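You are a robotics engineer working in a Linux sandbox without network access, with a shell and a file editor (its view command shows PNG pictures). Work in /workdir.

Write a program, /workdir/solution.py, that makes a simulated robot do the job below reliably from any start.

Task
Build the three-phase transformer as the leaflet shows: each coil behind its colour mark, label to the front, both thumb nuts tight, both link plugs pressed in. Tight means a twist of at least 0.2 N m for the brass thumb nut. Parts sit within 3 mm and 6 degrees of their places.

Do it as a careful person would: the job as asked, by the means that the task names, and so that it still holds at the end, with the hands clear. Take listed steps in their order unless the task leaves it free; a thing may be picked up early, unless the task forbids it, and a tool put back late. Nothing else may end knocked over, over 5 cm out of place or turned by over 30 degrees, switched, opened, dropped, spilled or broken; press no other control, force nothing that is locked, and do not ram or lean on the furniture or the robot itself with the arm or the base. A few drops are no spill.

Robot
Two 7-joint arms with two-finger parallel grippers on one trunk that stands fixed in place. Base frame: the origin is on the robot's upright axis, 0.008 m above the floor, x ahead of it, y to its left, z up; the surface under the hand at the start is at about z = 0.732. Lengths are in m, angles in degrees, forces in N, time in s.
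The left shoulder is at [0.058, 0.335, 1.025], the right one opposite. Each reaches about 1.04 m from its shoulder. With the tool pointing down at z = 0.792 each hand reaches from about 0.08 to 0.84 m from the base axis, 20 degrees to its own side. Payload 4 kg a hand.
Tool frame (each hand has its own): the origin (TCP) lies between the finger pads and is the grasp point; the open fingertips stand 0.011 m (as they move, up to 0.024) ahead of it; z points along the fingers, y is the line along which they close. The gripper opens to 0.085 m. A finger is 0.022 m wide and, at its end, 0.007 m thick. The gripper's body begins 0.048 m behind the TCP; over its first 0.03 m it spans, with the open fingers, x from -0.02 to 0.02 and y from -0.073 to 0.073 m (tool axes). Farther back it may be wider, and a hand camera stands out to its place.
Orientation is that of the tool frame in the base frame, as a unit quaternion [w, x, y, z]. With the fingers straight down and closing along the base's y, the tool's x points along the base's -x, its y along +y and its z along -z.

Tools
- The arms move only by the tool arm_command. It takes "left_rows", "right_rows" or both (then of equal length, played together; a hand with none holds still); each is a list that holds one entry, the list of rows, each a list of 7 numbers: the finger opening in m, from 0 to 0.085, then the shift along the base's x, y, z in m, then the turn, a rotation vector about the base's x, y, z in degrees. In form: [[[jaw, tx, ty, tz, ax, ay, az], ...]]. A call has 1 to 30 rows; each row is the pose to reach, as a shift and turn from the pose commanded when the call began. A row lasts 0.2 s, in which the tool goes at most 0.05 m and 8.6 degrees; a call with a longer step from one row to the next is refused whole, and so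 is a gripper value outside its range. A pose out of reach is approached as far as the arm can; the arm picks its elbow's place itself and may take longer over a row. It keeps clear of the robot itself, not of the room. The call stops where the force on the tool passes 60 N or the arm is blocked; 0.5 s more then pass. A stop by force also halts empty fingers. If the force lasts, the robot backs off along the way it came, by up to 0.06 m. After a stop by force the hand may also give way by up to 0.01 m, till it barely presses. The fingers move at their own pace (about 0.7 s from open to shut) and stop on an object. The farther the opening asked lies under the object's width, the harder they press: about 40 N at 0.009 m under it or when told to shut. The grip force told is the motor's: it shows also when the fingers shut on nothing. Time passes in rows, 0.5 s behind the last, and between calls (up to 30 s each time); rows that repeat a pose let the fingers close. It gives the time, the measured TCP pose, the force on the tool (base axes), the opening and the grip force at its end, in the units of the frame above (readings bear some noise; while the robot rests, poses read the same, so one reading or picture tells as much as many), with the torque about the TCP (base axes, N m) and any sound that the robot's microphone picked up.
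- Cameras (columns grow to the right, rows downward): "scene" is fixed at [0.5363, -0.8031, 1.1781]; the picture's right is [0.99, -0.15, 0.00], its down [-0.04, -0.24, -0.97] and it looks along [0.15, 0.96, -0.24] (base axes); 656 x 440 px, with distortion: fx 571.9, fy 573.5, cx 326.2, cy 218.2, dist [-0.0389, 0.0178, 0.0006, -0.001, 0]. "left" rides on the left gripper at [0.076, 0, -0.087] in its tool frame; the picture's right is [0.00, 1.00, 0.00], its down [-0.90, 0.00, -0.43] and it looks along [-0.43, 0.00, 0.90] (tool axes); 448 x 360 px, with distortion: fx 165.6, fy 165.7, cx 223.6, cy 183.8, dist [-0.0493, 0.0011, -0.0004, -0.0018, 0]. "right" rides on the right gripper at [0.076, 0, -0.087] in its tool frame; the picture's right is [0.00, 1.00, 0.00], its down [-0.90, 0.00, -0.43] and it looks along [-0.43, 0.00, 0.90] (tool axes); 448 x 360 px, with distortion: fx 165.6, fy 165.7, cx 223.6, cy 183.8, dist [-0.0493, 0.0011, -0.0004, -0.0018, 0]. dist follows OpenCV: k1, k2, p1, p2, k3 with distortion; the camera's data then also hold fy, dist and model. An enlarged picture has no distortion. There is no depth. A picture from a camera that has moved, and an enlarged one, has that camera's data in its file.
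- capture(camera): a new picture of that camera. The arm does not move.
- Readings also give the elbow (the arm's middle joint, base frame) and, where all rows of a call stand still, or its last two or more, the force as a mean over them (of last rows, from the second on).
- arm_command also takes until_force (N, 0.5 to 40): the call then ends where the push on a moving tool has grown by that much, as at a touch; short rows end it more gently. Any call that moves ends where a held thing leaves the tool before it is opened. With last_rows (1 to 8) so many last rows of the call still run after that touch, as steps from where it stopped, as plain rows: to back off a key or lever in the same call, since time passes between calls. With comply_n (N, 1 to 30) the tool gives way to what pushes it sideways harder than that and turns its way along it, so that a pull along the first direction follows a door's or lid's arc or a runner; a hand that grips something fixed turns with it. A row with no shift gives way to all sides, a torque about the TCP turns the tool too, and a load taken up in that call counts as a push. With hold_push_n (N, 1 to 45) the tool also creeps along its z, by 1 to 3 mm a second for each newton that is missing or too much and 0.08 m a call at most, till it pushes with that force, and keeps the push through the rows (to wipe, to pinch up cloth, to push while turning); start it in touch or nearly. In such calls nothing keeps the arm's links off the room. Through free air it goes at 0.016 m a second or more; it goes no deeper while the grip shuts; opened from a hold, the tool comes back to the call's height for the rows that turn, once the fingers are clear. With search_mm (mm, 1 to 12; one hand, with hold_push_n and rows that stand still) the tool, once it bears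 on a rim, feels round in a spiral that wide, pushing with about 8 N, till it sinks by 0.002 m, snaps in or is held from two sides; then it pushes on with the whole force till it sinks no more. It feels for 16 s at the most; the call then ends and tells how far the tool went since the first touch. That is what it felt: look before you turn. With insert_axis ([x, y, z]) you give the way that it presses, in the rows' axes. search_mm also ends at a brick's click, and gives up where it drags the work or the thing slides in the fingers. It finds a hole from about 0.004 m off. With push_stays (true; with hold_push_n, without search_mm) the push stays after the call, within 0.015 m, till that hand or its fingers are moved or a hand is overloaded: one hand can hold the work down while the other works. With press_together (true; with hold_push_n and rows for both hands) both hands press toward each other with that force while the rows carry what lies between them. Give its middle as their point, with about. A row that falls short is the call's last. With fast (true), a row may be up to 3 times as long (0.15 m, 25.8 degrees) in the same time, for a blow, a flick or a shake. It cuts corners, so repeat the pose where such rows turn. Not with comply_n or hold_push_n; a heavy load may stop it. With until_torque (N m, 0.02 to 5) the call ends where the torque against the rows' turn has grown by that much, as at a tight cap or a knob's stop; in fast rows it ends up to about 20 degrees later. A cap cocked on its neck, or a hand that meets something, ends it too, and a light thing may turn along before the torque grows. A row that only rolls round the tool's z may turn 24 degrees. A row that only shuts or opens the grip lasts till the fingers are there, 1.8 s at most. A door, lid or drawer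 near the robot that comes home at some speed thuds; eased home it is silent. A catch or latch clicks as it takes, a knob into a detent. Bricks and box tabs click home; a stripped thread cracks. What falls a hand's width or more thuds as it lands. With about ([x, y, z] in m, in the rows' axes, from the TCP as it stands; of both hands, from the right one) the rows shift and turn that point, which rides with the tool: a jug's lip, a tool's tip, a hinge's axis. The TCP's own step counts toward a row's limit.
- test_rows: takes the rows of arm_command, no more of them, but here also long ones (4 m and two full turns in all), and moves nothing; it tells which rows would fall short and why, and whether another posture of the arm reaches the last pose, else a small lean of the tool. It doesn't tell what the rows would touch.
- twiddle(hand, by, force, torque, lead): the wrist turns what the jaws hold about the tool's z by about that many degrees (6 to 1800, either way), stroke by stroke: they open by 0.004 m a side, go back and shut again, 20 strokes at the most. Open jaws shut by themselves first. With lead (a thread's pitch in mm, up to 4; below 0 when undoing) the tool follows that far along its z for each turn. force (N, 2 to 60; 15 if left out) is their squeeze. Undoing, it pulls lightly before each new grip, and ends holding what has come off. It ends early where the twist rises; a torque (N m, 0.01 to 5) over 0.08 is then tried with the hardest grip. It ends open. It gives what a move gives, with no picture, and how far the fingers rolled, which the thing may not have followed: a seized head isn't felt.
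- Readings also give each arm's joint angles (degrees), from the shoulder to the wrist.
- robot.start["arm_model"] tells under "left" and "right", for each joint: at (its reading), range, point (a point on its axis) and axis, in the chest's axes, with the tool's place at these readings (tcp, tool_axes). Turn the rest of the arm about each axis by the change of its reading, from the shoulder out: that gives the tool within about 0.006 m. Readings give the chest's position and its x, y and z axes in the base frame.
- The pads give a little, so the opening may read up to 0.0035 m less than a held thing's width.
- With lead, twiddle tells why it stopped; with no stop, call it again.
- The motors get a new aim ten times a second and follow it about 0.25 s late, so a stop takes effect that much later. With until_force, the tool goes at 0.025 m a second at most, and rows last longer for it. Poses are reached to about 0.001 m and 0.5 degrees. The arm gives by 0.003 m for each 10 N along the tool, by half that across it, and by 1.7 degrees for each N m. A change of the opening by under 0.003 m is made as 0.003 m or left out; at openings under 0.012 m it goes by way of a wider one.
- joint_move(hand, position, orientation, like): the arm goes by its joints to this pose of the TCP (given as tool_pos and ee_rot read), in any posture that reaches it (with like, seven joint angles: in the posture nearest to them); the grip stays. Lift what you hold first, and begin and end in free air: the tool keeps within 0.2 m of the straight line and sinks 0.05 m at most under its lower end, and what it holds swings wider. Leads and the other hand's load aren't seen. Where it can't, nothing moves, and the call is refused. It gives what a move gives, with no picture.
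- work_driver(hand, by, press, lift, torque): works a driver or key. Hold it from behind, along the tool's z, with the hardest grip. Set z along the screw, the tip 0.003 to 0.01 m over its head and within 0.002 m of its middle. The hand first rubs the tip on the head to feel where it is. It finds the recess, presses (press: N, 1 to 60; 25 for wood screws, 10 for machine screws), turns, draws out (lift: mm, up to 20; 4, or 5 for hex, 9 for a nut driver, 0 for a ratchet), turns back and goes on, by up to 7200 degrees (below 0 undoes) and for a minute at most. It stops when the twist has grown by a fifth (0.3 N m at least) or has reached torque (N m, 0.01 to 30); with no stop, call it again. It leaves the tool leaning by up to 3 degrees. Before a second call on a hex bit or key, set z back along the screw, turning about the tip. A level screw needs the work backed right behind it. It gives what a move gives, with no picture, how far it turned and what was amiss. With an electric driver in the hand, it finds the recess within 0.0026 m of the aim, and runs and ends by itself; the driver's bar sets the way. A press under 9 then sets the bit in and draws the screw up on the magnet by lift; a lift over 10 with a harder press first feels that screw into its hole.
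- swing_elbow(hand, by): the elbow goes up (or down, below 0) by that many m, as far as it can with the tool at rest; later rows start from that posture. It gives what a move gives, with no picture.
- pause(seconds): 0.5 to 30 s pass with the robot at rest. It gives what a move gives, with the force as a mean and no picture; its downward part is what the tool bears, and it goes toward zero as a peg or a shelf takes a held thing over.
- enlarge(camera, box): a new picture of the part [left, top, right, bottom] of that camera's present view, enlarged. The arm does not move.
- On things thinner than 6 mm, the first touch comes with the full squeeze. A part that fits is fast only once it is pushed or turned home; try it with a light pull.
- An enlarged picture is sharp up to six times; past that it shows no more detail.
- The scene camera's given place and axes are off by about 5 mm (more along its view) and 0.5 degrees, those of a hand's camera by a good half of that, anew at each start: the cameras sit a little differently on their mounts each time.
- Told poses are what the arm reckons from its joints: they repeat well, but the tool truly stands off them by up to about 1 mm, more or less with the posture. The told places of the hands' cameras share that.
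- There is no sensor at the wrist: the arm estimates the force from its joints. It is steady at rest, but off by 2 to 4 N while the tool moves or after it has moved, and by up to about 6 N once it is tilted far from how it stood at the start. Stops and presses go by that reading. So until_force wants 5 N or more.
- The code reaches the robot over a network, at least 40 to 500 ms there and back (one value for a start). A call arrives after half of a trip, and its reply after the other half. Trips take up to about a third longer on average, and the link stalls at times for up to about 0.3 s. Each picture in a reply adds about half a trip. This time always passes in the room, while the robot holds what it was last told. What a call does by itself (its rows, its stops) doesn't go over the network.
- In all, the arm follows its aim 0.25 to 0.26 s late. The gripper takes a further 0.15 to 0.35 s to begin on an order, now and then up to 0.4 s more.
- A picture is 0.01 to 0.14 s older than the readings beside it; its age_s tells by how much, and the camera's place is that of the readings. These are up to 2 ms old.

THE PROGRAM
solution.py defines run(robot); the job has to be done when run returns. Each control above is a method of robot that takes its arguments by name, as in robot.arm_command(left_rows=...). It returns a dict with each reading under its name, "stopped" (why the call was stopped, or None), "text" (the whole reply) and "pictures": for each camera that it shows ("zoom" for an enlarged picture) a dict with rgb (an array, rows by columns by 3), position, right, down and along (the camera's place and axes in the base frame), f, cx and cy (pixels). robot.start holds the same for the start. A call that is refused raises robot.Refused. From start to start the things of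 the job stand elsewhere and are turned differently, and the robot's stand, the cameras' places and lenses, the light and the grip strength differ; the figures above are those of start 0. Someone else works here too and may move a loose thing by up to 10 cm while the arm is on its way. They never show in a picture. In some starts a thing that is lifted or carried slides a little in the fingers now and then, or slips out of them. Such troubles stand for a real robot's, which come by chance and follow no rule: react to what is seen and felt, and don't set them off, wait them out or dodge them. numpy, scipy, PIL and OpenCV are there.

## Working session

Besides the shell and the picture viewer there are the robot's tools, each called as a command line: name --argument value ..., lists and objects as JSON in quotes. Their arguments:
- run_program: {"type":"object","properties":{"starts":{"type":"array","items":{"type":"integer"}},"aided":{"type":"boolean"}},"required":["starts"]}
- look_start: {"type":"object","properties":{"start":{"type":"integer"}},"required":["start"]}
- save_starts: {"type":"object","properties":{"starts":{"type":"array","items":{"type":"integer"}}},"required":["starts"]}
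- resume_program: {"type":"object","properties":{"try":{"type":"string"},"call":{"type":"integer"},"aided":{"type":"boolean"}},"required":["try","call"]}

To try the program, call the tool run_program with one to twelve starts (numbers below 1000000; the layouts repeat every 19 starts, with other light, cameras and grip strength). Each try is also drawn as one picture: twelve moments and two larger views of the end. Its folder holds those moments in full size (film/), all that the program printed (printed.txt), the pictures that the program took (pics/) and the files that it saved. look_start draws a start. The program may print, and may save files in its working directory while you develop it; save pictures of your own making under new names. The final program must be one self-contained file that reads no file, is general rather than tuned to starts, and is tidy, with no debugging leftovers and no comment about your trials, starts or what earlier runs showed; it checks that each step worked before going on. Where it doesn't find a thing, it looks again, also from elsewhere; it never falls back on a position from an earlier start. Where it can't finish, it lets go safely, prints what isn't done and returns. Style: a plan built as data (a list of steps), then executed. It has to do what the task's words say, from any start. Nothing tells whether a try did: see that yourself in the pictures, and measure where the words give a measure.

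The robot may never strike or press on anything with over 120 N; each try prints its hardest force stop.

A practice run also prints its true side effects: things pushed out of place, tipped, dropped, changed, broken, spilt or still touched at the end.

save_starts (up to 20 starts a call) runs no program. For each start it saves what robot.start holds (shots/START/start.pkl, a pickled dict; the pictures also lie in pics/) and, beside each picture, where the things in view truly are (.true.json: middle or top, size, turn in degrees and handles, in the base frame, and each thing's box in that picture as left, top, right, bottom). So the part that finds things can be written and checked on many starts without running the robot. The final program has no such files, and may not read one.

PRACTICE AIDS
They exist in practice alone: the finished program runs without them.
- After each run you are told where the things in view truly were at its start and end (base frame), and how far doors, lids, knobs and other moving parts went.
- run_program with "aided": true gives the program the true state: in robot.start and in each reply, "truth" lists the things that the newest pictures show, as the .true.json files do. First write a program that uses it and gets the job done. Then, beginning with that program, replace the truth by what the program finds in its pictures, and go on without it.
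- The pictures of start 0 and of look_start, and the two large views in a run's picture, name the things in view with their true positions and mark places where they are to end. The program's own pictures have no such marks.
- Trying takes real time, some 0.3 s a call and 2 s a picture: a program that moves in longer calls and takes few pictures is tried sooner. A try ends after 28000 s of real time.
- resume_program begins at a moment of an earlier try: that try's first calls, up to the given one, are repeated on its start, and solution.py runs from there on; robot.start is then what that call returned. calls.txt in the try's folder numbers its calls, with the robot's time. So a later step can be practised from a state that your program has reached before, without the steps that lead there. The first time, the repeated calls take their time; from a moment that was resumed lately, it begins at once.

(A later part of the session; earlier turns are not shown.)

```bash
cd /workdir && cat src/50_hand.py src/60_bench.py
```

```text
class Hand(Arm):
    """An arm together with the camera that rides on it."""

    def __init__(self, robot, side):
        super().__init__(robot, side)
        self.lens = robot.start["pictures"][side]
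        self.mount, self.sightings = inv(self.pose) @ camera_pose(self.lens), 1
        self.correction, self.tint, self.calibrated = np.eye(4), MAT_TINT, False

    def snap(self, window):
        reply = self.robot.enlarge(camera=self.side, box=[int(edge) for edge in window])
        picture = reply["pictures"]["zoom"]
        self.sightings += 1
        drift = step_between(self.mount, inv(self.pose) @ camera_pose(picture))
        self.mount = nudged(self.mount, drift / self.sightings)
        return View(self, picture, self.opening)

    def look(self, points, margin):
        """An enlarged picture of these points and the margin around them."""
        local = apply(inv(self.pose @ self.mount @ self.correction), np.atleast_2d(points))
        scale = self.lens["f"] / np.maximum(local[:, 2:], 0.02)
        size, centre = np.array(self.lens["rgb"].shape[1::-1]), (self.lens["cx"], self.lens["cy"])
        low = np.clip(((local[:, :2] - margin) * scale).min(0) + centre, 0, size)
        high = np.clip(((local[:, :2] + margin) * scale).max(0) + centre, 0, size)
        half = size / 2 * np.clip(((high - low) / size).max(), 1 / 6, 0.9)
        middle = np.clip((low + high) / 2, half, size - half)
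        return self.snap(np.r_[middle - half, middle + half])

    def above(self, point, height, aside=0.0):
        """The tool pose that puts the camera this high over a point."""
        eye = self.mount[:3, 3]
        frame = tool_pose(point + height * UP, self.bearing(point)) @ shift(-eye[0], aside, -eye[2])
        return self.within_reach(frame, point)

    def holds(self, width):
        return abs(self.opening - width + 1.5 * MM) < 3.5 * MM and self.read("grip_force") > 8
# ---------------------------------------------------------------------------
# The bench as an obstacle, and the choice of grasps
# ---------------------------------------------------------------------------

SMALL, TALL = 0.055, 0.27
STANDOFF = 0.06


@dataclasses.dataclass(eq=False)
class Part:
    kind: Kind
    frame: np.ndarray
    fitted: bool = False

    @property
    def solids(self):
        return placed(self.frame, self.kind.shape.solids)

    @property
    def middle(self):
        return apply(self.frame, self.kind.shape.middle)


class Relief:
    """Heights over the bench as an image, to tell how deep points dip into things."""

    def __init__(self, origin, cell, heights):
        self.to_image, self.cell, self.heights, self.grown = inv(origin), cell, heights, {}

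    def dip(self, frames, points, spread):
        """For each pose of the points: how far the lowest is under the relief, widened by the spread."""
        if spread not in self.grown:
            size = 2 * int(round(spread / self.cell)) + 1
            self.grown[spread] = cv2.dilate(self.heights, cv2.getStructuringElement(cv2.MORPH_ELLIPSE, (size, size)))
        if not len(frames):
            return np.zeros(0)
        frames = np.float32(self.to_image @ frames)
        local = np.float32(points) @ frames[:, :3, :3].transpose(0, 2, 1) + frames[:, None, :3, 3]
        heights = cv2.remap(self.grown[spread], local[..., :2] / np.float32(self.cell), None, cv2.INTER_NEAREST)
        return (heights - local[..., 2]).max(1)


class Bench:
    """The base, the parts recognised so far, and how high everything else may be."""

    def __init__(self, base):
        self.base, self.level, self.parts = base, base[2, 3], []
        flat = pose(base[:3, 3]) @ turn("z", heading(base[:3, 0]))
        self.chart = Chart(flat, (-0.64, 0.5), (-0.4, 0.44))
        self.origin = pose(self.chart.points[0, 0], flat[:3, :3])
        self.clutter = np.full(self.chart.points.shape[:2], SMALL, np.float32)

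    def solids(self, but=None):
        others = [solid for part in self.parts if part is not but for solid in part.solids]
        return placed(self.base, BASE.solids + STUDS) + others

    def note(self, views, least):
        """Where enough views show the bench, lowers the clutter to the level that is seen against the mat."""
        known, masks = self.solids(), []
        for view in views:
            bare = (view.looks_like("mat", "yellow") > -0.4) & view.unblocked | view.cover(known, 3 * MM)
            masks.append(cv2.morphologyEx(np.float32(bare), cv2.MORPH_CLOSE, np.ones((3, 3))))
        shown = sum(sample(np.float32(view.unblocked), view.project(self.chart.points)) > 0.99 for view in views)
        chosen = shown >= least
        self.clutter[chosen] = SMALL
        for height in np.arange(0, SMALL, 5 * MM):
            points = self.chart.points[chosen] + height * UP
            free = np.zeros_like(chosen)
            for view, mask in zip(views, masks):
                pixels = view.project(points)
                columns, rows = np.clip(np.round(pixels), 0, view.size - 1).astype(int).T
                free[chosen] |= view.shows(pixels) & (mask[rows, columns] > 0)
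            self.clutter[free] = height
            chosen &= ~free

    def reliefs(self, but=None):
        """Two reliefs: of the known things, and of the clutter, where wide things count as tall."""
        known = np.zeros(2 * np.array(self.clutter.shape), np.float32)
        hulls = [apply(inv(self.origin), corners([solid])) for solid in self.solids(but)]
        for hull in sorted(hulls, key=lambda hull: hull[:, 2].max()):
            cv2.fillConvexPoly(known, cv2.convexHull(np.round(hull[:, :2] / MM).astype(np.int32)), hull[:, 2].max())
        inside = cv2.distanceTransform(np.uint8(self.clutter > SMALL - MM), cv2.DIST_L2, 3) * Chart.CELL
        clutter = np.minimum(cv2.medianBlur(self.clutter, 3) + 2 * inside, TALL)
        return Relief(self.origin, MM, known), Relief(self.origin, Chart.CELL, clutter)

    def free_spot(self, part, hand):
        """The roomiest place on the mat that the hand reaches with ease."""
        known, clutter = self.reliefs(part)
        empty = (known.heights[::2, ::2] == 0) & (clutter.heights == 0)
        room = cv2.distanceTransform(np.uint8(empty), cv2.DIST_L2, 3) * Chart.CELL
        points = self.chart.points[..., :2]
        stretch = np.maximum(norm(points - hand.shoulder[:2], axis=-1) - 0.45, 0)
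        merit = np.minimum(room, 0.13) - 0.3 * stretch - 0.05 * norm(points - self.base[:2, 3], axis=-1)
        return pose(self.chart.points[np.unravel_index(merit.argmax(), merit.shape)], self.origin[:3, :3])


@functools.lru_cache
def hand_skin(width):
    """Points on a hand that opens round this width, each set with the least and the ample room for it."""
    shut, wide = gripper(width), gripper(min(width + 2 * FINGER_GAP, OPEN))
    return [(skin(shut[:2] + wide[:PAD_BOXES], 5 * MM), 1 * MM, 4 * MM),
            (skin(wide[PAD_BOXES:], 16 * MM), 6 * MM, 15 * MM)]


def efforts(hand, kind, frame, rise, reliefs):
    """How awkward each grasp is with the part at this pose and that much above it; inf where it can't be."""
    holds, widths, flaws = kind.grasps
    known, clutter = reliefs
    tools = frame @ holds
    lean = np.degrees(np.arccos(np.clip(-tools[:, 2, 2], -1, 1)))
    outward = tools[:, :2, 0] @ turn("z", hand.bearing(frame[:3, 3]))[:2, 0]
    costs = flaws / 2 + lean / 40 + (lean / 45) ** 2 + 0.1 * (1 - outward) ** 2
    costs[(lean > 61) | ~hand.reaches(tools) | ~hand.reaches(shift(z=rise) @ tools)] = np.inf
    for width in np.unique(widths):
        for points, least, ample in hand_skin(width):
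            chosen = np.flatnonzero(np.isfinite(costs) & (widths == width))
            blocked = known.dip(tools[chosen], points, least) > -1.5 * least
            costs[chosen[blocked]], chosen = np.inf, chosen[~blocked]
            costs[chosen] += known.dip(tools[chosen], points, ample) > 0
            costs[chosen] += clutter.dip(tools[chosen], points, ample) > 0
            costs[chosen] += np.maximum(clutter.dip(tools[chosen], points, least), 0) / (1.5 * MM)
    return costs


class Station:
    """A place for a part, given as poses with surcharges: each grasp's least effort there, for each hand."""

    def __init__(self, hands, kind, choices, rise, reliefs):
        self.frames = [frame for frame, _ in choices]
        table = np.array([[efforts(hand, kind, frame, rise, reliefs) + extra for hand in hands]
                          for frame, extra in choices])
        self.choice, self.costs = table.argmin(0), table.min(0)
        self.costs[1:] += 1.5


@dataclasses.dataclass
class Leg:
    """One pick and put: the hand and its grasp, and the part's pose at both ends."""

    hand: Hand
    hold: np.ndarray
    width: float
    start: np.ndarray
    end: np.ndarray
    last: bool


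def plan_leg(hands, bench, part, step):
    """The first leg of the easiest way to bring the part to the step's seat, setting it down between legs."""
    kind, reliefs, regrasp = part.kind, bench.reliefs(part), 2.0
    holds, widths, _ = kind.grasps
    hinge = pose(part.middle) @ turn("z", heading(part.middle))
    tipped = [(hinge @ turn("y", -angle) @ inv(hinge) @ part.frame, 0.6 * angle) for angle in (0, 4, 8, 12, 16)]
    start = Station(hands, kind, tipped, STANDOFF, reliefs)
    seats = [(bench.base @ step.seat @ way, step.surcharge(way @ holds)) for way in kind.alike]
    goal = Station(hands, kind, seats, step.entry, reliefs)

    def between(first, second):
        return (first.costs + second.costs).min()

    target = goal
    if between(start, goal) > start.costs.min() + goal.costs.min() + regrasp:
        spot = bench.free_spot(part, hands[0])
        stops = [Station(hands, kind, [(resting(kind.shape, spot, turn("z", yaw) @ way), index / 4)], STANDOFF, reliefs)
                 for index, way in enumerate(kind.rests) for yaw in range(0, 360, 30)]
        links = np.array([[between(first, second) for second in stops] for first in stops]) + regrasp
        remaining = np.array([between(stop, goal) for stop in stops]) + regrasp
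        for _ in range(3):
            remaining = np.minimum(remaining, (links + remaining).min(1))
        totals = remaining + [between(start, stop) for stop in stops]
        if totals.min() < between(start, goal):
            target = stops[totals.argmin()]
    if not np.isfinite(between(start, target)):
        raise Setback(f"there is no way to take the {kind.name}")
    best = np.unravel_index((start.costs + target.costs).argmin(), start.costs.shape)
    return Leg(hands[best[0]], holds[best[1]], widths[best[1]],
               start.frames[start.choice[best]], target.frames[target.choice[best]], target is goal)
```

```bash
cd /workdir && cat src/70_worker.py src/80_plan.py dev.py build.py ed.py pp.sh
```

```text
# ---------------------------------------------------------------------------
# Looking round, fetching parts and lining them up
# ---------------------------------------------------------------------------

NOMINAL_LEVEL = 0.74
SURVEY = [(0.5, 0.6), (0.5, 0.3), (0.5, 0.0), (0.74, 0.0), (0.76, 0.3), (0.74, 0.6)]
SURVEY_WINDOW = (94, 0, 354, 208)
CALIBRATION = [(180, 0), (90, 0), (0, 0), (-60, 0), (-45, 25), (90, -25)]


class Worker:
    """The robot at the bench. One hand works at a time; the other waits at its side."""

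    def __init__(self, robot):
        self.robot, self.hands = robot, [Hand(robot, "left"), Hand(robot, "right")]
        self.hand, self.bench, self.overview, self.surveys = self.hands[1], None, [], 0
        self.held, self.hold, self.width = None, None, None

    # Moving about

    def travel(self, goal):
        """Moves the working hand to the goal by the lowest way that is clear."""
        hand = self.hand
        if self.bench is None:
            return hand.move(goal)
        load = placed(inv(self.hold), self.held.kind.shape.solids) if self.held else []
        points = skin(gripper(max(hand.opening, hand.jaw)) + load, 15 * MM)
        reliefs, ways = self.bench.reliefs(self.held), []
        for level in min(hand.aim[2, 3], goal[2, 3]) + np.arange(0, 0.25, 0.01):
            first, second = (hand.within_reach(shift(z=level - end[2, 3]) @ end) if level > end[2, 3] else end
                             for end in (hand.aim, goal))
            across = np.array(hand.route([first, second], 0.015)[len(hand.route([first], 0.015)) - 1:])
            dip = max(relief.dip(across, points, 15 * MM).max() for relief in reliefs)
            ways.append((dip, [first, first, second, second, goal]))
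            if dip < -12 * MM:
                break
        hand.move(*min(ways, key=lambda way: way[0])[1], pace=0.025 if self.held else 0.04)

    def change_to(self, hand):
        """Parks the other hand if that was at work."""
        other = self.hand
        if other is not hand:
            place = np.array([0.36, np.sign(other.shoulder[1]) * 0.5, 1.05])
            roll = lean_and_yaw(other.pose)[1] - other.bearing(other.pose[:3, 3])
            self.travel(tool_pose(place, other.bearing(place) + roll))
            self.hand = hand

    # Looking round

    def survey(self):
        """Pictures the whole bench, each time from slightly different places."""
        self.change_to(self.hands[0])
        self.overview, aside = [], (0.0, 0.06, -0.06)[self.surveys % 3]
        self.surveys += 1
        for x, y in SURVEY:
            self.travel(self.hand.above(np.array([x, y, NOMINAL_LEVEL]), 0.4, aside))
            self.overview.append(self.hand.snap(SURVEY_WINDOW))
        self.hand.tint = mat_tint([view.rgb for view in self.overview])
        if self.bench:
            self.bench.note(self.overview, 1)

    def calibrate(self, base):
        """Looks at the base from all round to learn the camera's mount; returns the base's pose."""
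        hand, centre, views = self.hand, apply(base, (0, 0, 0.05)), []
        for yaw, pitch in CALIBRATION:
            frame = pose(centre, base[:3, :3]) @ turn("z", yaw) @ turn("y", pitch) @ POINTING_DOWN
            self.travel(hand.within_reach(frame @ shift(-0.02, 0, -0.17), centre))
            views.append(hand.look(centre, 0.115))
        hand.calibrated = True
        return fit_mount(views, hand, base)

    def find_base(self):
        self.survey()
        base = recognise_base(self.overview, Chart(shift(z=NOMINAL_LEVEL), (0.2, 1.05), (-0.4, 0.9)))
        if base is None:
            raise Setback("the transformer base isn't in sight")
        self.bench = Bench(self.calibrate(base))
        self.bench.note(self.overview, 1)

    def close_views(self, point, radius):
        views = []
        for aside in (0.055, -0.055):
            self.travel(self.hand.above(point, max(0.25, self.headroom(point) + 0.13), aside))
            views.append(self.hand.look(point, radius))
        return views

    def headroom(self, point):
        """How far the known things near a point rise above it."""
        tops = corners(self.bench.solids())
        return np.max(tops[norm(tops[:, :2] - point[:2], axis=1) < 0.22, 2] - point[2], initial=0)

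    def examine(self, kind, spot):
        """Looks closely at a spot; returns the part of this kind that is there, or None."""
        bench, reach = self.bench, kind.shape.radius + 0.03
        views = self.close_views(apply(spot, (0, 0, kind.shape.middle[2])), reach + 0.005)
        known = bench.solids()
        spots = candidates(views, Chart(spot, (-reach, reach), (-reach, reach)), kind, known, count=2)
        fits = [recognise(views, kind, each, bench.level, known) for each in spots]
        part = None
        if fits and best_fit(fits)[1] > kind.least_match:
            part = Part(kind, best_fit(fits)[0])
            bench.parts.append(part)
        bench.note(views, len(views))
        return part

    def find(self, kind):
        """A loose part of this kind, looked for where the overview hints at one, then on a new survey."""
        bench = self.bench
        lately = [part for part in bench.parts if part.kind is kind and not part.fitted]
        for part in lately:
            bench.parts.remove(part)
            found = self.examine(kind, pose(part.middle - kind.shape.middle[2] * UP))
            if found:
                return found
        for levels in ((0,), (0, 14, RAIL_TOP, LIMB_TOP, BAR_TOP)):
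            if len(levels) > 1 or lately:
                self.survey()
            self.change_to(self.hands[0])
            for spot in candidates(self.overview, bench.chart, kind, bench.solids(), np.array(levels) * MM)[:6]:
                found = self.examine(kind, spot)
                if found:
                    return found
        raise Setback(f"no {kind.name} is in sight")

    # Handling parts

    def pick(self, part, leg):
        self.change_to(leg.hand)
        hand, kind = leg.hand, part.kind
        if not hand.calibrated:
            hand.tint = self.hands[0].tint
            self.calibrate(self.bench.base)
        hand.jaw = leg.width + 2 * FINGER_GAP
        self.travel(shift(z=STANDOFF) @ leg.start @ leg.hold)
        view = hand.look(corners(part.solids), 0.015)
        frame, match = follow([view], kind.shape, part.frame, leeway((2, 2, 0.4), (0.3, 0.3, 2)),
                              self.bench.solids(part))
        if match < kind.least_match - 0.2:
            raise Setback(f"the {kind.name} has moved")
        grasp, part.frame = frame @ inv(part.frame) @ leg.start @ leg.hold, frame
        hand.move(shift(z=STANDOFF) @ grasp)
        if hand.feel(grasp, 8):
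            raise Setback(f"the fingers met something on their way to the {kind.name}")
        hand.grip(leg.width - 0.012)
        if not hand.holds(leg.width):
            raise Setback(f"the fingers missed the {kind.name}")
        self.held, self.hold, self.width = part, leg.hold, leg.width
        self.lay = pose(axes=(inv(self.bench.origin) @ levelled(kind.shape, frame, 0))[:3, :3])
        hand.move(shift(z=STANDOFF) @ hand.aim, pace=0.008)

    def sight_load(self, views):
        """Sees how the held part sits in the fingers now."""
        part, tool = self.held, views[0].tool
        frame, match = follow(views, part.kind.shape, tool @ inv(self.hold),
                              leeway((2, 0.5, 1.5), (0.5, 3, 0.5), tool), self.bench.solids(part))
        if not self.hand.holds(self.width) or match < part.kind.least_match - 0.4:
            raise Setback(f"the {part.kind.name} isn't in the fingers as it was")
        part.frame, self.hold = frame, inv(frame) @ tool

    def line_up(self, place):
        """Brings the held part to a place given in the base's frame, as seen together with the base."""
        hand, part, bench = self.hand, self.held, self.bench
        self.travel(hand.within_reach(shift(z=0.018) @ bench.base @ place @ self.hold))
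        of_base = []
        for _ in range(5):
            part.frame = hand.pose @ inv(self.hold)
            length = part.kind.shape.corners[:, 0].max()
            near_end = part.middle + max(length - 0.026, 0) * part.frame[:3, 0] * np.sign(self.hold[0, 0])
            views = [hand.look(near_end, 0.035), hand.look(near_end, 0.075)]
            self.sight_load(views)
            for view in views + [hand.look(apply(bench.base, BASE.edges[:, :3]), 0.005)]:
                view.load = part.solids
                of_base.append(view)
            blockers = [solid for other in bench.parts if other is not part for solid in other.solids]
            base, _ = fit_edges(of_base, BASE, bench.base, leeway(1, 0.1), blockers)
            goal = base @ place @ self.hold
            distance, angle = apart(goal, hand.pose)
            hand.move(goal, pace=0.005)
            if distance < 1.5 * MM and angle < 1.5:
                return goal
        raise Setback(f"the {part.kind.name} doesn't line up")

    def release(self):
        """Opens the fingers a little and draws the hand up."""
        hand = self.hand
        if self.held:
            self.held.frame, self.held = hand.pose @ inv(self.hold), None
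        hand.grip(max(hand.jaw, hand.opening + 2 * FINGER_GAP))
        hand.move(hand.within_reach(shift(z=STANDOFF) @ hand.aim), pace=0.015)

    def set_down(self, frame):
        hand = self.hand
        self.travel(shift(z=STANDOFF) @ frame @ self.hold)
        self.sight_load([hand.look(apply(hand.pose @ inv(self.hold), self.held.kind.shape.corners), 0.015)])
        hand.move(shift(z=0.02) @ frame @ self.hold, pace=0.015)
        hand.feel(shift(z=-0.008) @ frame @ self.hold, 6)
        self.release()

    def recover(self):
        """Frees the hand after a setback; a part that it still holds goes back onto the mat."""
        hand, part = self.hand, self.held
        if part and hand.holds(self.width):
            hand.move(hand.within_reach(shift(z=STANDOFF) @ hand.aim), pace=0.008)
            self.set_down(resting(part.kind.shape, self.bench.free_spot(part, hand), self.lay))
        else:
            self.release()
            if part:
                self.bench.parts.remove(part)
                self.survey()

    def fetch(self, step):
        """Finds the step's part and gets it into the hand in a grasp that suits its seat."""
        for _ in range(6):
            part = self.find(step.kind)
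            leg = plan_leg(self.hands, self.bench, part, step)
            self.pick(part, leg)
            if leg.last:
                return inv(self.bench.base) @ leg.end
            self.set_down(leg.end)
        raise Setback(f"the {step.kind.name} doesn't come to lie in a way that suits")
# ---------------------------------------------------------------------------
# The steps of the leaflet
# ---------------------------------------------------------------------------

NUT_TORQUE = 0.35


def lower(worker, seated, force):
    """Feels down toward the tool's seated pose; returns how far above it the tool stopped."""
    hand = worker.hand
    hand.feel(shift(z=-0.003 - force * 0.5 * MM) @ seated, force)
    return hand.pose[2, 3] - seated[2, 3]


def lay_on(worker, seated):
    gap = lower(worker, seated, 10)
    if gap > 2 * MM:
        raise Setback(f"the {worker.held.kind.name} stopped {gap / MM:.0f} mm above its seat")
    worker.release()


def centre_on_nut(worker, nut):
    """Sees where a nut sits on its stud and puts the open fingers round it, on its axis."""
    hand = worker.hand
    guess = pose(nut.frame[:3, 3])
    nut.frame, match = follow([hand.look(nut.middle, 0.03)], NUT, guess, leeway((1, 1, 2), (1, 1, 3)), [])
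    if match < THUMB_NUT.least_match or tilt(nut.frame) > 6:
        raise Setback("the thumb nut isn't upright on its stud")
    tips = nut.frame[:3, 3] + (4 * MM + fingertip(0.026)) * UP
    hand.move(tool_pose(tips, lean_and_yaw(hand.pose)[1]), pace=0.008)


def screw_on(worker, seated):
    """Runs a nut down to just above the bar; any farther, and it would lever up the bar's other end."""
    hand, nut = worker.hand, worker.held
    bar = (seated @ inv(worker.hold))[2, 3]
    gap = lower(worker, seated, 6)
    nut.frame, worker.held = hand.pose @ inv(worker.hold), None
    for _ in range(10):
        turns = min((gap - 0.5 * MM) / (PITCH * MM), 2)
        hand.twiddle(turns)
        nut.frame = shift(z=-turns * PITCH * MM) @ nut.frame
        centre_on_nut(worker, nut)
        gap = nut.frame[2, 3] - bar
        if gap < 0.9 * MM:
            break
    worker.release()


def plug_in(worker, seated):
    lower(worker, seated, 40)
    worker.release()


@dataclasses.dataclass(eq=False)
class Fit:
    """A step that brings one part to its seat."""

    text: str
    kind: Kind
    place: tuple        # of the part's underside in the base's frame, in mm
    mouth: float        # height of that underside where the part first meets its guides, in mm
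    put: object         # the function that brings it home from just above there
    part: Part = None

    @property
    def seat(self):
        return pose(np.array(self.place) * MM)

    @property
    def entry(self):
        return (self.mouth + 4 - self.place[2]) * MM

    def surcharge(self, holds):
        """The camera should see the base's front, and a nut has to sit on the tool's axis."""
        off_axis = (holds[:, 2, 2] > -0.999) | (norm(holds[:, :2, 3], axis=1) > MM)
        return np.where(off_axis & (self.kind is THUMB_NUT), np.inf, 2 * np.maximum(holds[:, 1, 0] + 0.5, 0))

    def do(self, worker):
        seat = worker.fetch(self)
        self.part = worker.held
        self.put(worker, shift(z=-self.entry) @ worker.line_up(shift(z=self.entry) @ seat))
        self.part.fitted = True


@dataclasses.dataclass(eq=False)
class Tighten:
    """A step that tightens a nut which is on its stud."""

    text: str
    nut: Fit

    def do(self, worker):
        hand, nut = worker.hand, self.nut.part
        hand.jaw = 0.026 + 2 * FINGER_GAP
        worker.travel(tool_pose(nut.middle + 0.04 * UP, hand.bearing(nut.middle)))
        centre_on_nut(worker, nut)
        hand.twiddle(2, torque=NUT_TORQUE)
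        centre_on_nut(worker, nut)
        worker.release()


def make_plan():
    names = {-1: "left", 1: "right"}
    coils = [Fit(f"the {colour} coil on its limb", COILS[colour], (x, CORE_Y, RAIL_TOP), LIMB_TOP, lay_on)
             for colour, x in LIMB_X.items()]
    yoke = Fit("the yoke on the limbs", IRON_YOKE, (0, CORE_Y, LIMB_TOP), LIMB_TOP, lay_on)
    bar = Fit("the clamp bar on the yoke", CLAMP_BAR, (0, CORE_Y, BAR_TOP - BAR_HEIGHT), STUD_TOP - LIP, lay_on)
    nuts = {side: Fit(f"the {names[side]} thumb nut on its stud", THUMB_NUT,
                      (side * STUD_X, CORE_Y, BAR_TOP), STUD_TOP, screw_on) for side in SIDES}
    tighten = [Tighten(f"the {names[side]} thumb nut tight", nuts[side]) for side in (1, -1, 1)]
    plugs = [Fit(f"the {names[side]} link plug pressed in", LINK_PLUG,
                 (side * SOCKET_X, SOCKET_Y, SOCKET_TOP - PIN_LENGTH), SOCKET_TOP, plug_in) for side in SIDES]
    return [*coils, yoke, bar, *nuts.values(), *tighten, *plugs]


def carry_out(worker, step):
    step.do(worker)


def run(robot):
    worker = Worker(robot)
    worker.find_base()
    for step in make_plan():
        for attempt in range(2):
            try:
                carry_out(worker, step)
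                break
            except Setback:
                if attempt == 1:
                    raise
                worker.recover()
# ---- development harness (not part of the final program) ----
import pickle as _pk, traceback as _tb, time as _time
np.set_printoptions(precision=1, suppress=True, linewidth=220)
_LOG=[]; _S=dict(n=0,pic=0,truth={},t=0)
def _log(*a): _LOG.append(f"[{_S['n']} p{_S['pic']} t{_S['t']:.0f}] "+' '.join(str(x) for x in a)); open('log.txt','a').write(_LOG[-1]+'\n')
def _md(s): return np.r_[s[:3]*1e3,np.degrees(s[3:])]
class _Robot:
    def __init__(s,r): s.r=r; s.start=r.start; s.Refused=r.Refused
    def __getattr__(s,name):
        def call(**k):
            r=getattr(s.r,name)(**k); _S['n']+=1; _S['pic']+=len(r.get('pictures') or ()); _S['t']=r.get('time',_S['t'])
            for nm in {t['name'] for t in r.get('truth') or []}:
                if r.get('pictures'): _S['truth'][nm]=[t for t in r['truth'] if t['name']==nm]
            side=k.get('hand') or ('left' if 'left_rows' in k else 'right')
            extra={a:b for a,b in r.items() if a not in s.start and a not in('truth',) and 'allow' not in a and 'stop' not in a and not a.startswith(('left_','right_')) and name!='enlarge'}
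            opts={a:b for a,b in k.items() if 'rows' not in a}
            if name not in('enlarge','capture') and (opts and opts!={'until_force':8} or r.get('stopped') or extra):
                _log(' ',name,opts,'| stop:',str(r.get('stopped')).split('; the commanded')[0].replace('the force on the tool changed by as much as was asked','TOUCH').replace('stopped in ',''),'|',extra or '',np.array(r.get(side+'_tool_pos',0))*1e3,'F',r.get(side+'_contact_force'),'M',r.get(side+'_moment'),'w',r.get(side+'_grip_width'),r.get(side+'_grip_force'))
            if name=='twiddle' and r.get('stopped'): _log('   TEXT',[l for l in r['text'].split('\n') if not l.startswith(('left','right','chest','time'))])
            return r
        return call
def _vs(kind,frame):
    m=apply(frame,kind.shape.middle); ts=[t for nm,l in _S['truth'].items() if nm.endswith(kind.name) for t in l]
    if not ts: return f'at {m*1e3} yaw {heading(frame[:3,0]):.0f} tilt {tilt(frame):.0f}'
    t=min(ts,key=lambda t:norm(m-t['centre'])); return f"at {m*1e3} err {(m-t['centre'])*1e3} dyaw {wrap(heading(frame[:3,0])-t['yaw']):.0f} tilt {tilt(frame):.0f}/{t['tilt']}"
_KIND={id(k.shape):k for k in [*COILS.values(),IRON_YOKE,CLAMP_BAR,THUMB_NUT,LINK_PLUG,PLUG_HOLDER]}
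def _dump(tag,views,**k):
    _pk.dump(dict(views=[dict(rgb=v.rgb,focus=v.focus,centre=v.centre,size=v.size,told=v.told,opening=v.opening) for v in views],eye=dict(mount=views[0].eye.mount,correction=views[0].eye.correction,tint=views[0].eye.tint),truth=_S['truth'],**k),open(f"{tag}_{_S['n']:04d}_{len(_LOG)}.pkl",'wb'))
def _wrap(owner,name,after):
    f=owner[name] if isinstance(owner,dict) else getattr(owner,name)
    def g(*a,**k):
        t0=_time.process_time(); r=f(*a,**k); _S['dt']=_time.process_time()-t0; after(r,*a,**k); return r
    owner.__setitem__(name,g) if isinstance(owner,dict) else setattr(owner,name,g)
def _a(r,views,kind,spot,level,blockers,*a): _log('recognise',kind.name,f'{r[1]:.2f} col {colour_fit(views,kind.shape,r[0]):.2f}',_vs(kind,r[0])); _dump('rec',views,kind=kind.name,spot=spot,level=level,blockers=blockers,result=r)
_wrap(globals(),'recognise',_a)
def _a(r,views,shape,guess,slack,blockers):
    if any(f.name=='recognise' for f in _tb.extract_stack()): return
    k=_KIND[id(shape)]; T=inv(views[0].tool); _log('follow',k.name,f'{r[1]:.2f} col {colour_fit(views,shape,r[0]):.2f}','step(tool)',_md(step_between(T@guess@shift(*shape.middle),T@r[0]@shift(*shape.middle))),_vs(k,r[0])); _dump('fol',views,kind=k.name,guess=guess,slack=slack,blockers=blockers,result=r)
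_wrap(globals(),'follow',_a)
def _a(r,views,shape,guess,slack,blockers=(),**k):
    if shape is BASE and len(blockers): _log('   base',f'{r[1]:.2f}',np.round(_md(step_between(guess,r[0])),2).tolist())
_wrap(globals(),'fit_edges',_a)
_wrap(globals(),'fit_mount',lambda r,views,eye,base:_log('mount',eye.side,np.round(_md(step_between(np.eye(4),eye.correction)),2).tolist(),'base',r[:3,3]*1e3,round(heading(r[:3,0]),1),round(tilt(r),2)))
def _a(r,hands,bench,part,step):
    d=lambda T:f"lean {180-tilt(T):.0f} roll {wrap(lean_and_yaw(T)[1]-r.hand.bearing(T[:3,3])):.0f}"
    _log('leg',r.hand.side,'last' if r.last else f'via {r.end[:3,3]*1e3} tilt {tilt(r.end):.0f}','tips',apply(r.hold,(0,0,fingertip(r.width)))*1e3,'w',r.width,'| pick',d(r.start@r.hold),f'tipped {apart(r.start,part.frame)[1]:.0f}','| put',d(r.end@r.hold),f"{_S['dt']:.1f}s")
    k,c=bench.reliefs(); cv2.imwrite(f"relief_{_S['n']:04d}.png",np.uint8(np.clip(np.dstack([k.heights[::2,::2]*0+(k.heights[::2,::2]>0)*255,k.heights[::2,::2]*1800,np.sqrt(c.heights/.27)*255]),0,255))[::-1])
_wrap(globals(),'plan_leg',_a)
_wrap(globals(),'lower',lambda r,*a,**k:_log(f'lower gap {r*1e3:.1f}'))
_wrap(Arm,'grip',lambda r,s,o:_log('grip',round(o*1e3,1),'->',round(s.opening*1e3,1),s.read('grip_force'),'F',s.force))
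_co=carry_out
def carry_out(worker,step,*a):
    _log('=====',step.text)
    try: return _co(worker,step,*a)
    except Exception as e: _log('SETBACK',repr(e)); raise
_run=run
def run(robot):
    try: _run(_Robot(robot))
    except Exception: _log(_tb.format_exc()); print(_LOG[-1][-600:])
    print('calls',_S['n'],'time',_S['t'])
import glob,sys
s='\n\n'.join(open(f).read() for f in sorted(glob.glob('src/*.py'))+sys.argv[1:])
open('solution.py','w').write(s); compile(s,'solution.py','exec'); print(s.count('\n'),'lines')

def sub(f,a,b):
    f=__import__('glob').glob(f'src/{f}*')[0]; s=open(f).read(); assert s.count(a)==1,(f,a,s.count(a)); open(f,'w').write(s.replace(a,b))
def between(f,a,b,new):
    f=__import__('glob').glob(f'src/{f}*')[0]; s=open(f).read(); i=s.index(a); j=s.index(b,i) if b else len(s); open(f,'w').write(s[:i]+new+s[j:])
#!/bin/bash
# pp.sh RUN cols scale n1 n2 ... (n = picture count from the log)
r=$1; c=$2; s=$3; shift 3; fs=""
for n in "$@"; do fs="$fs $(ls -v runs/$r/pics/*zoom.png | sed -n ${n}p)"; done
python3 mont.py tmp/a.png $c $s $fs
```

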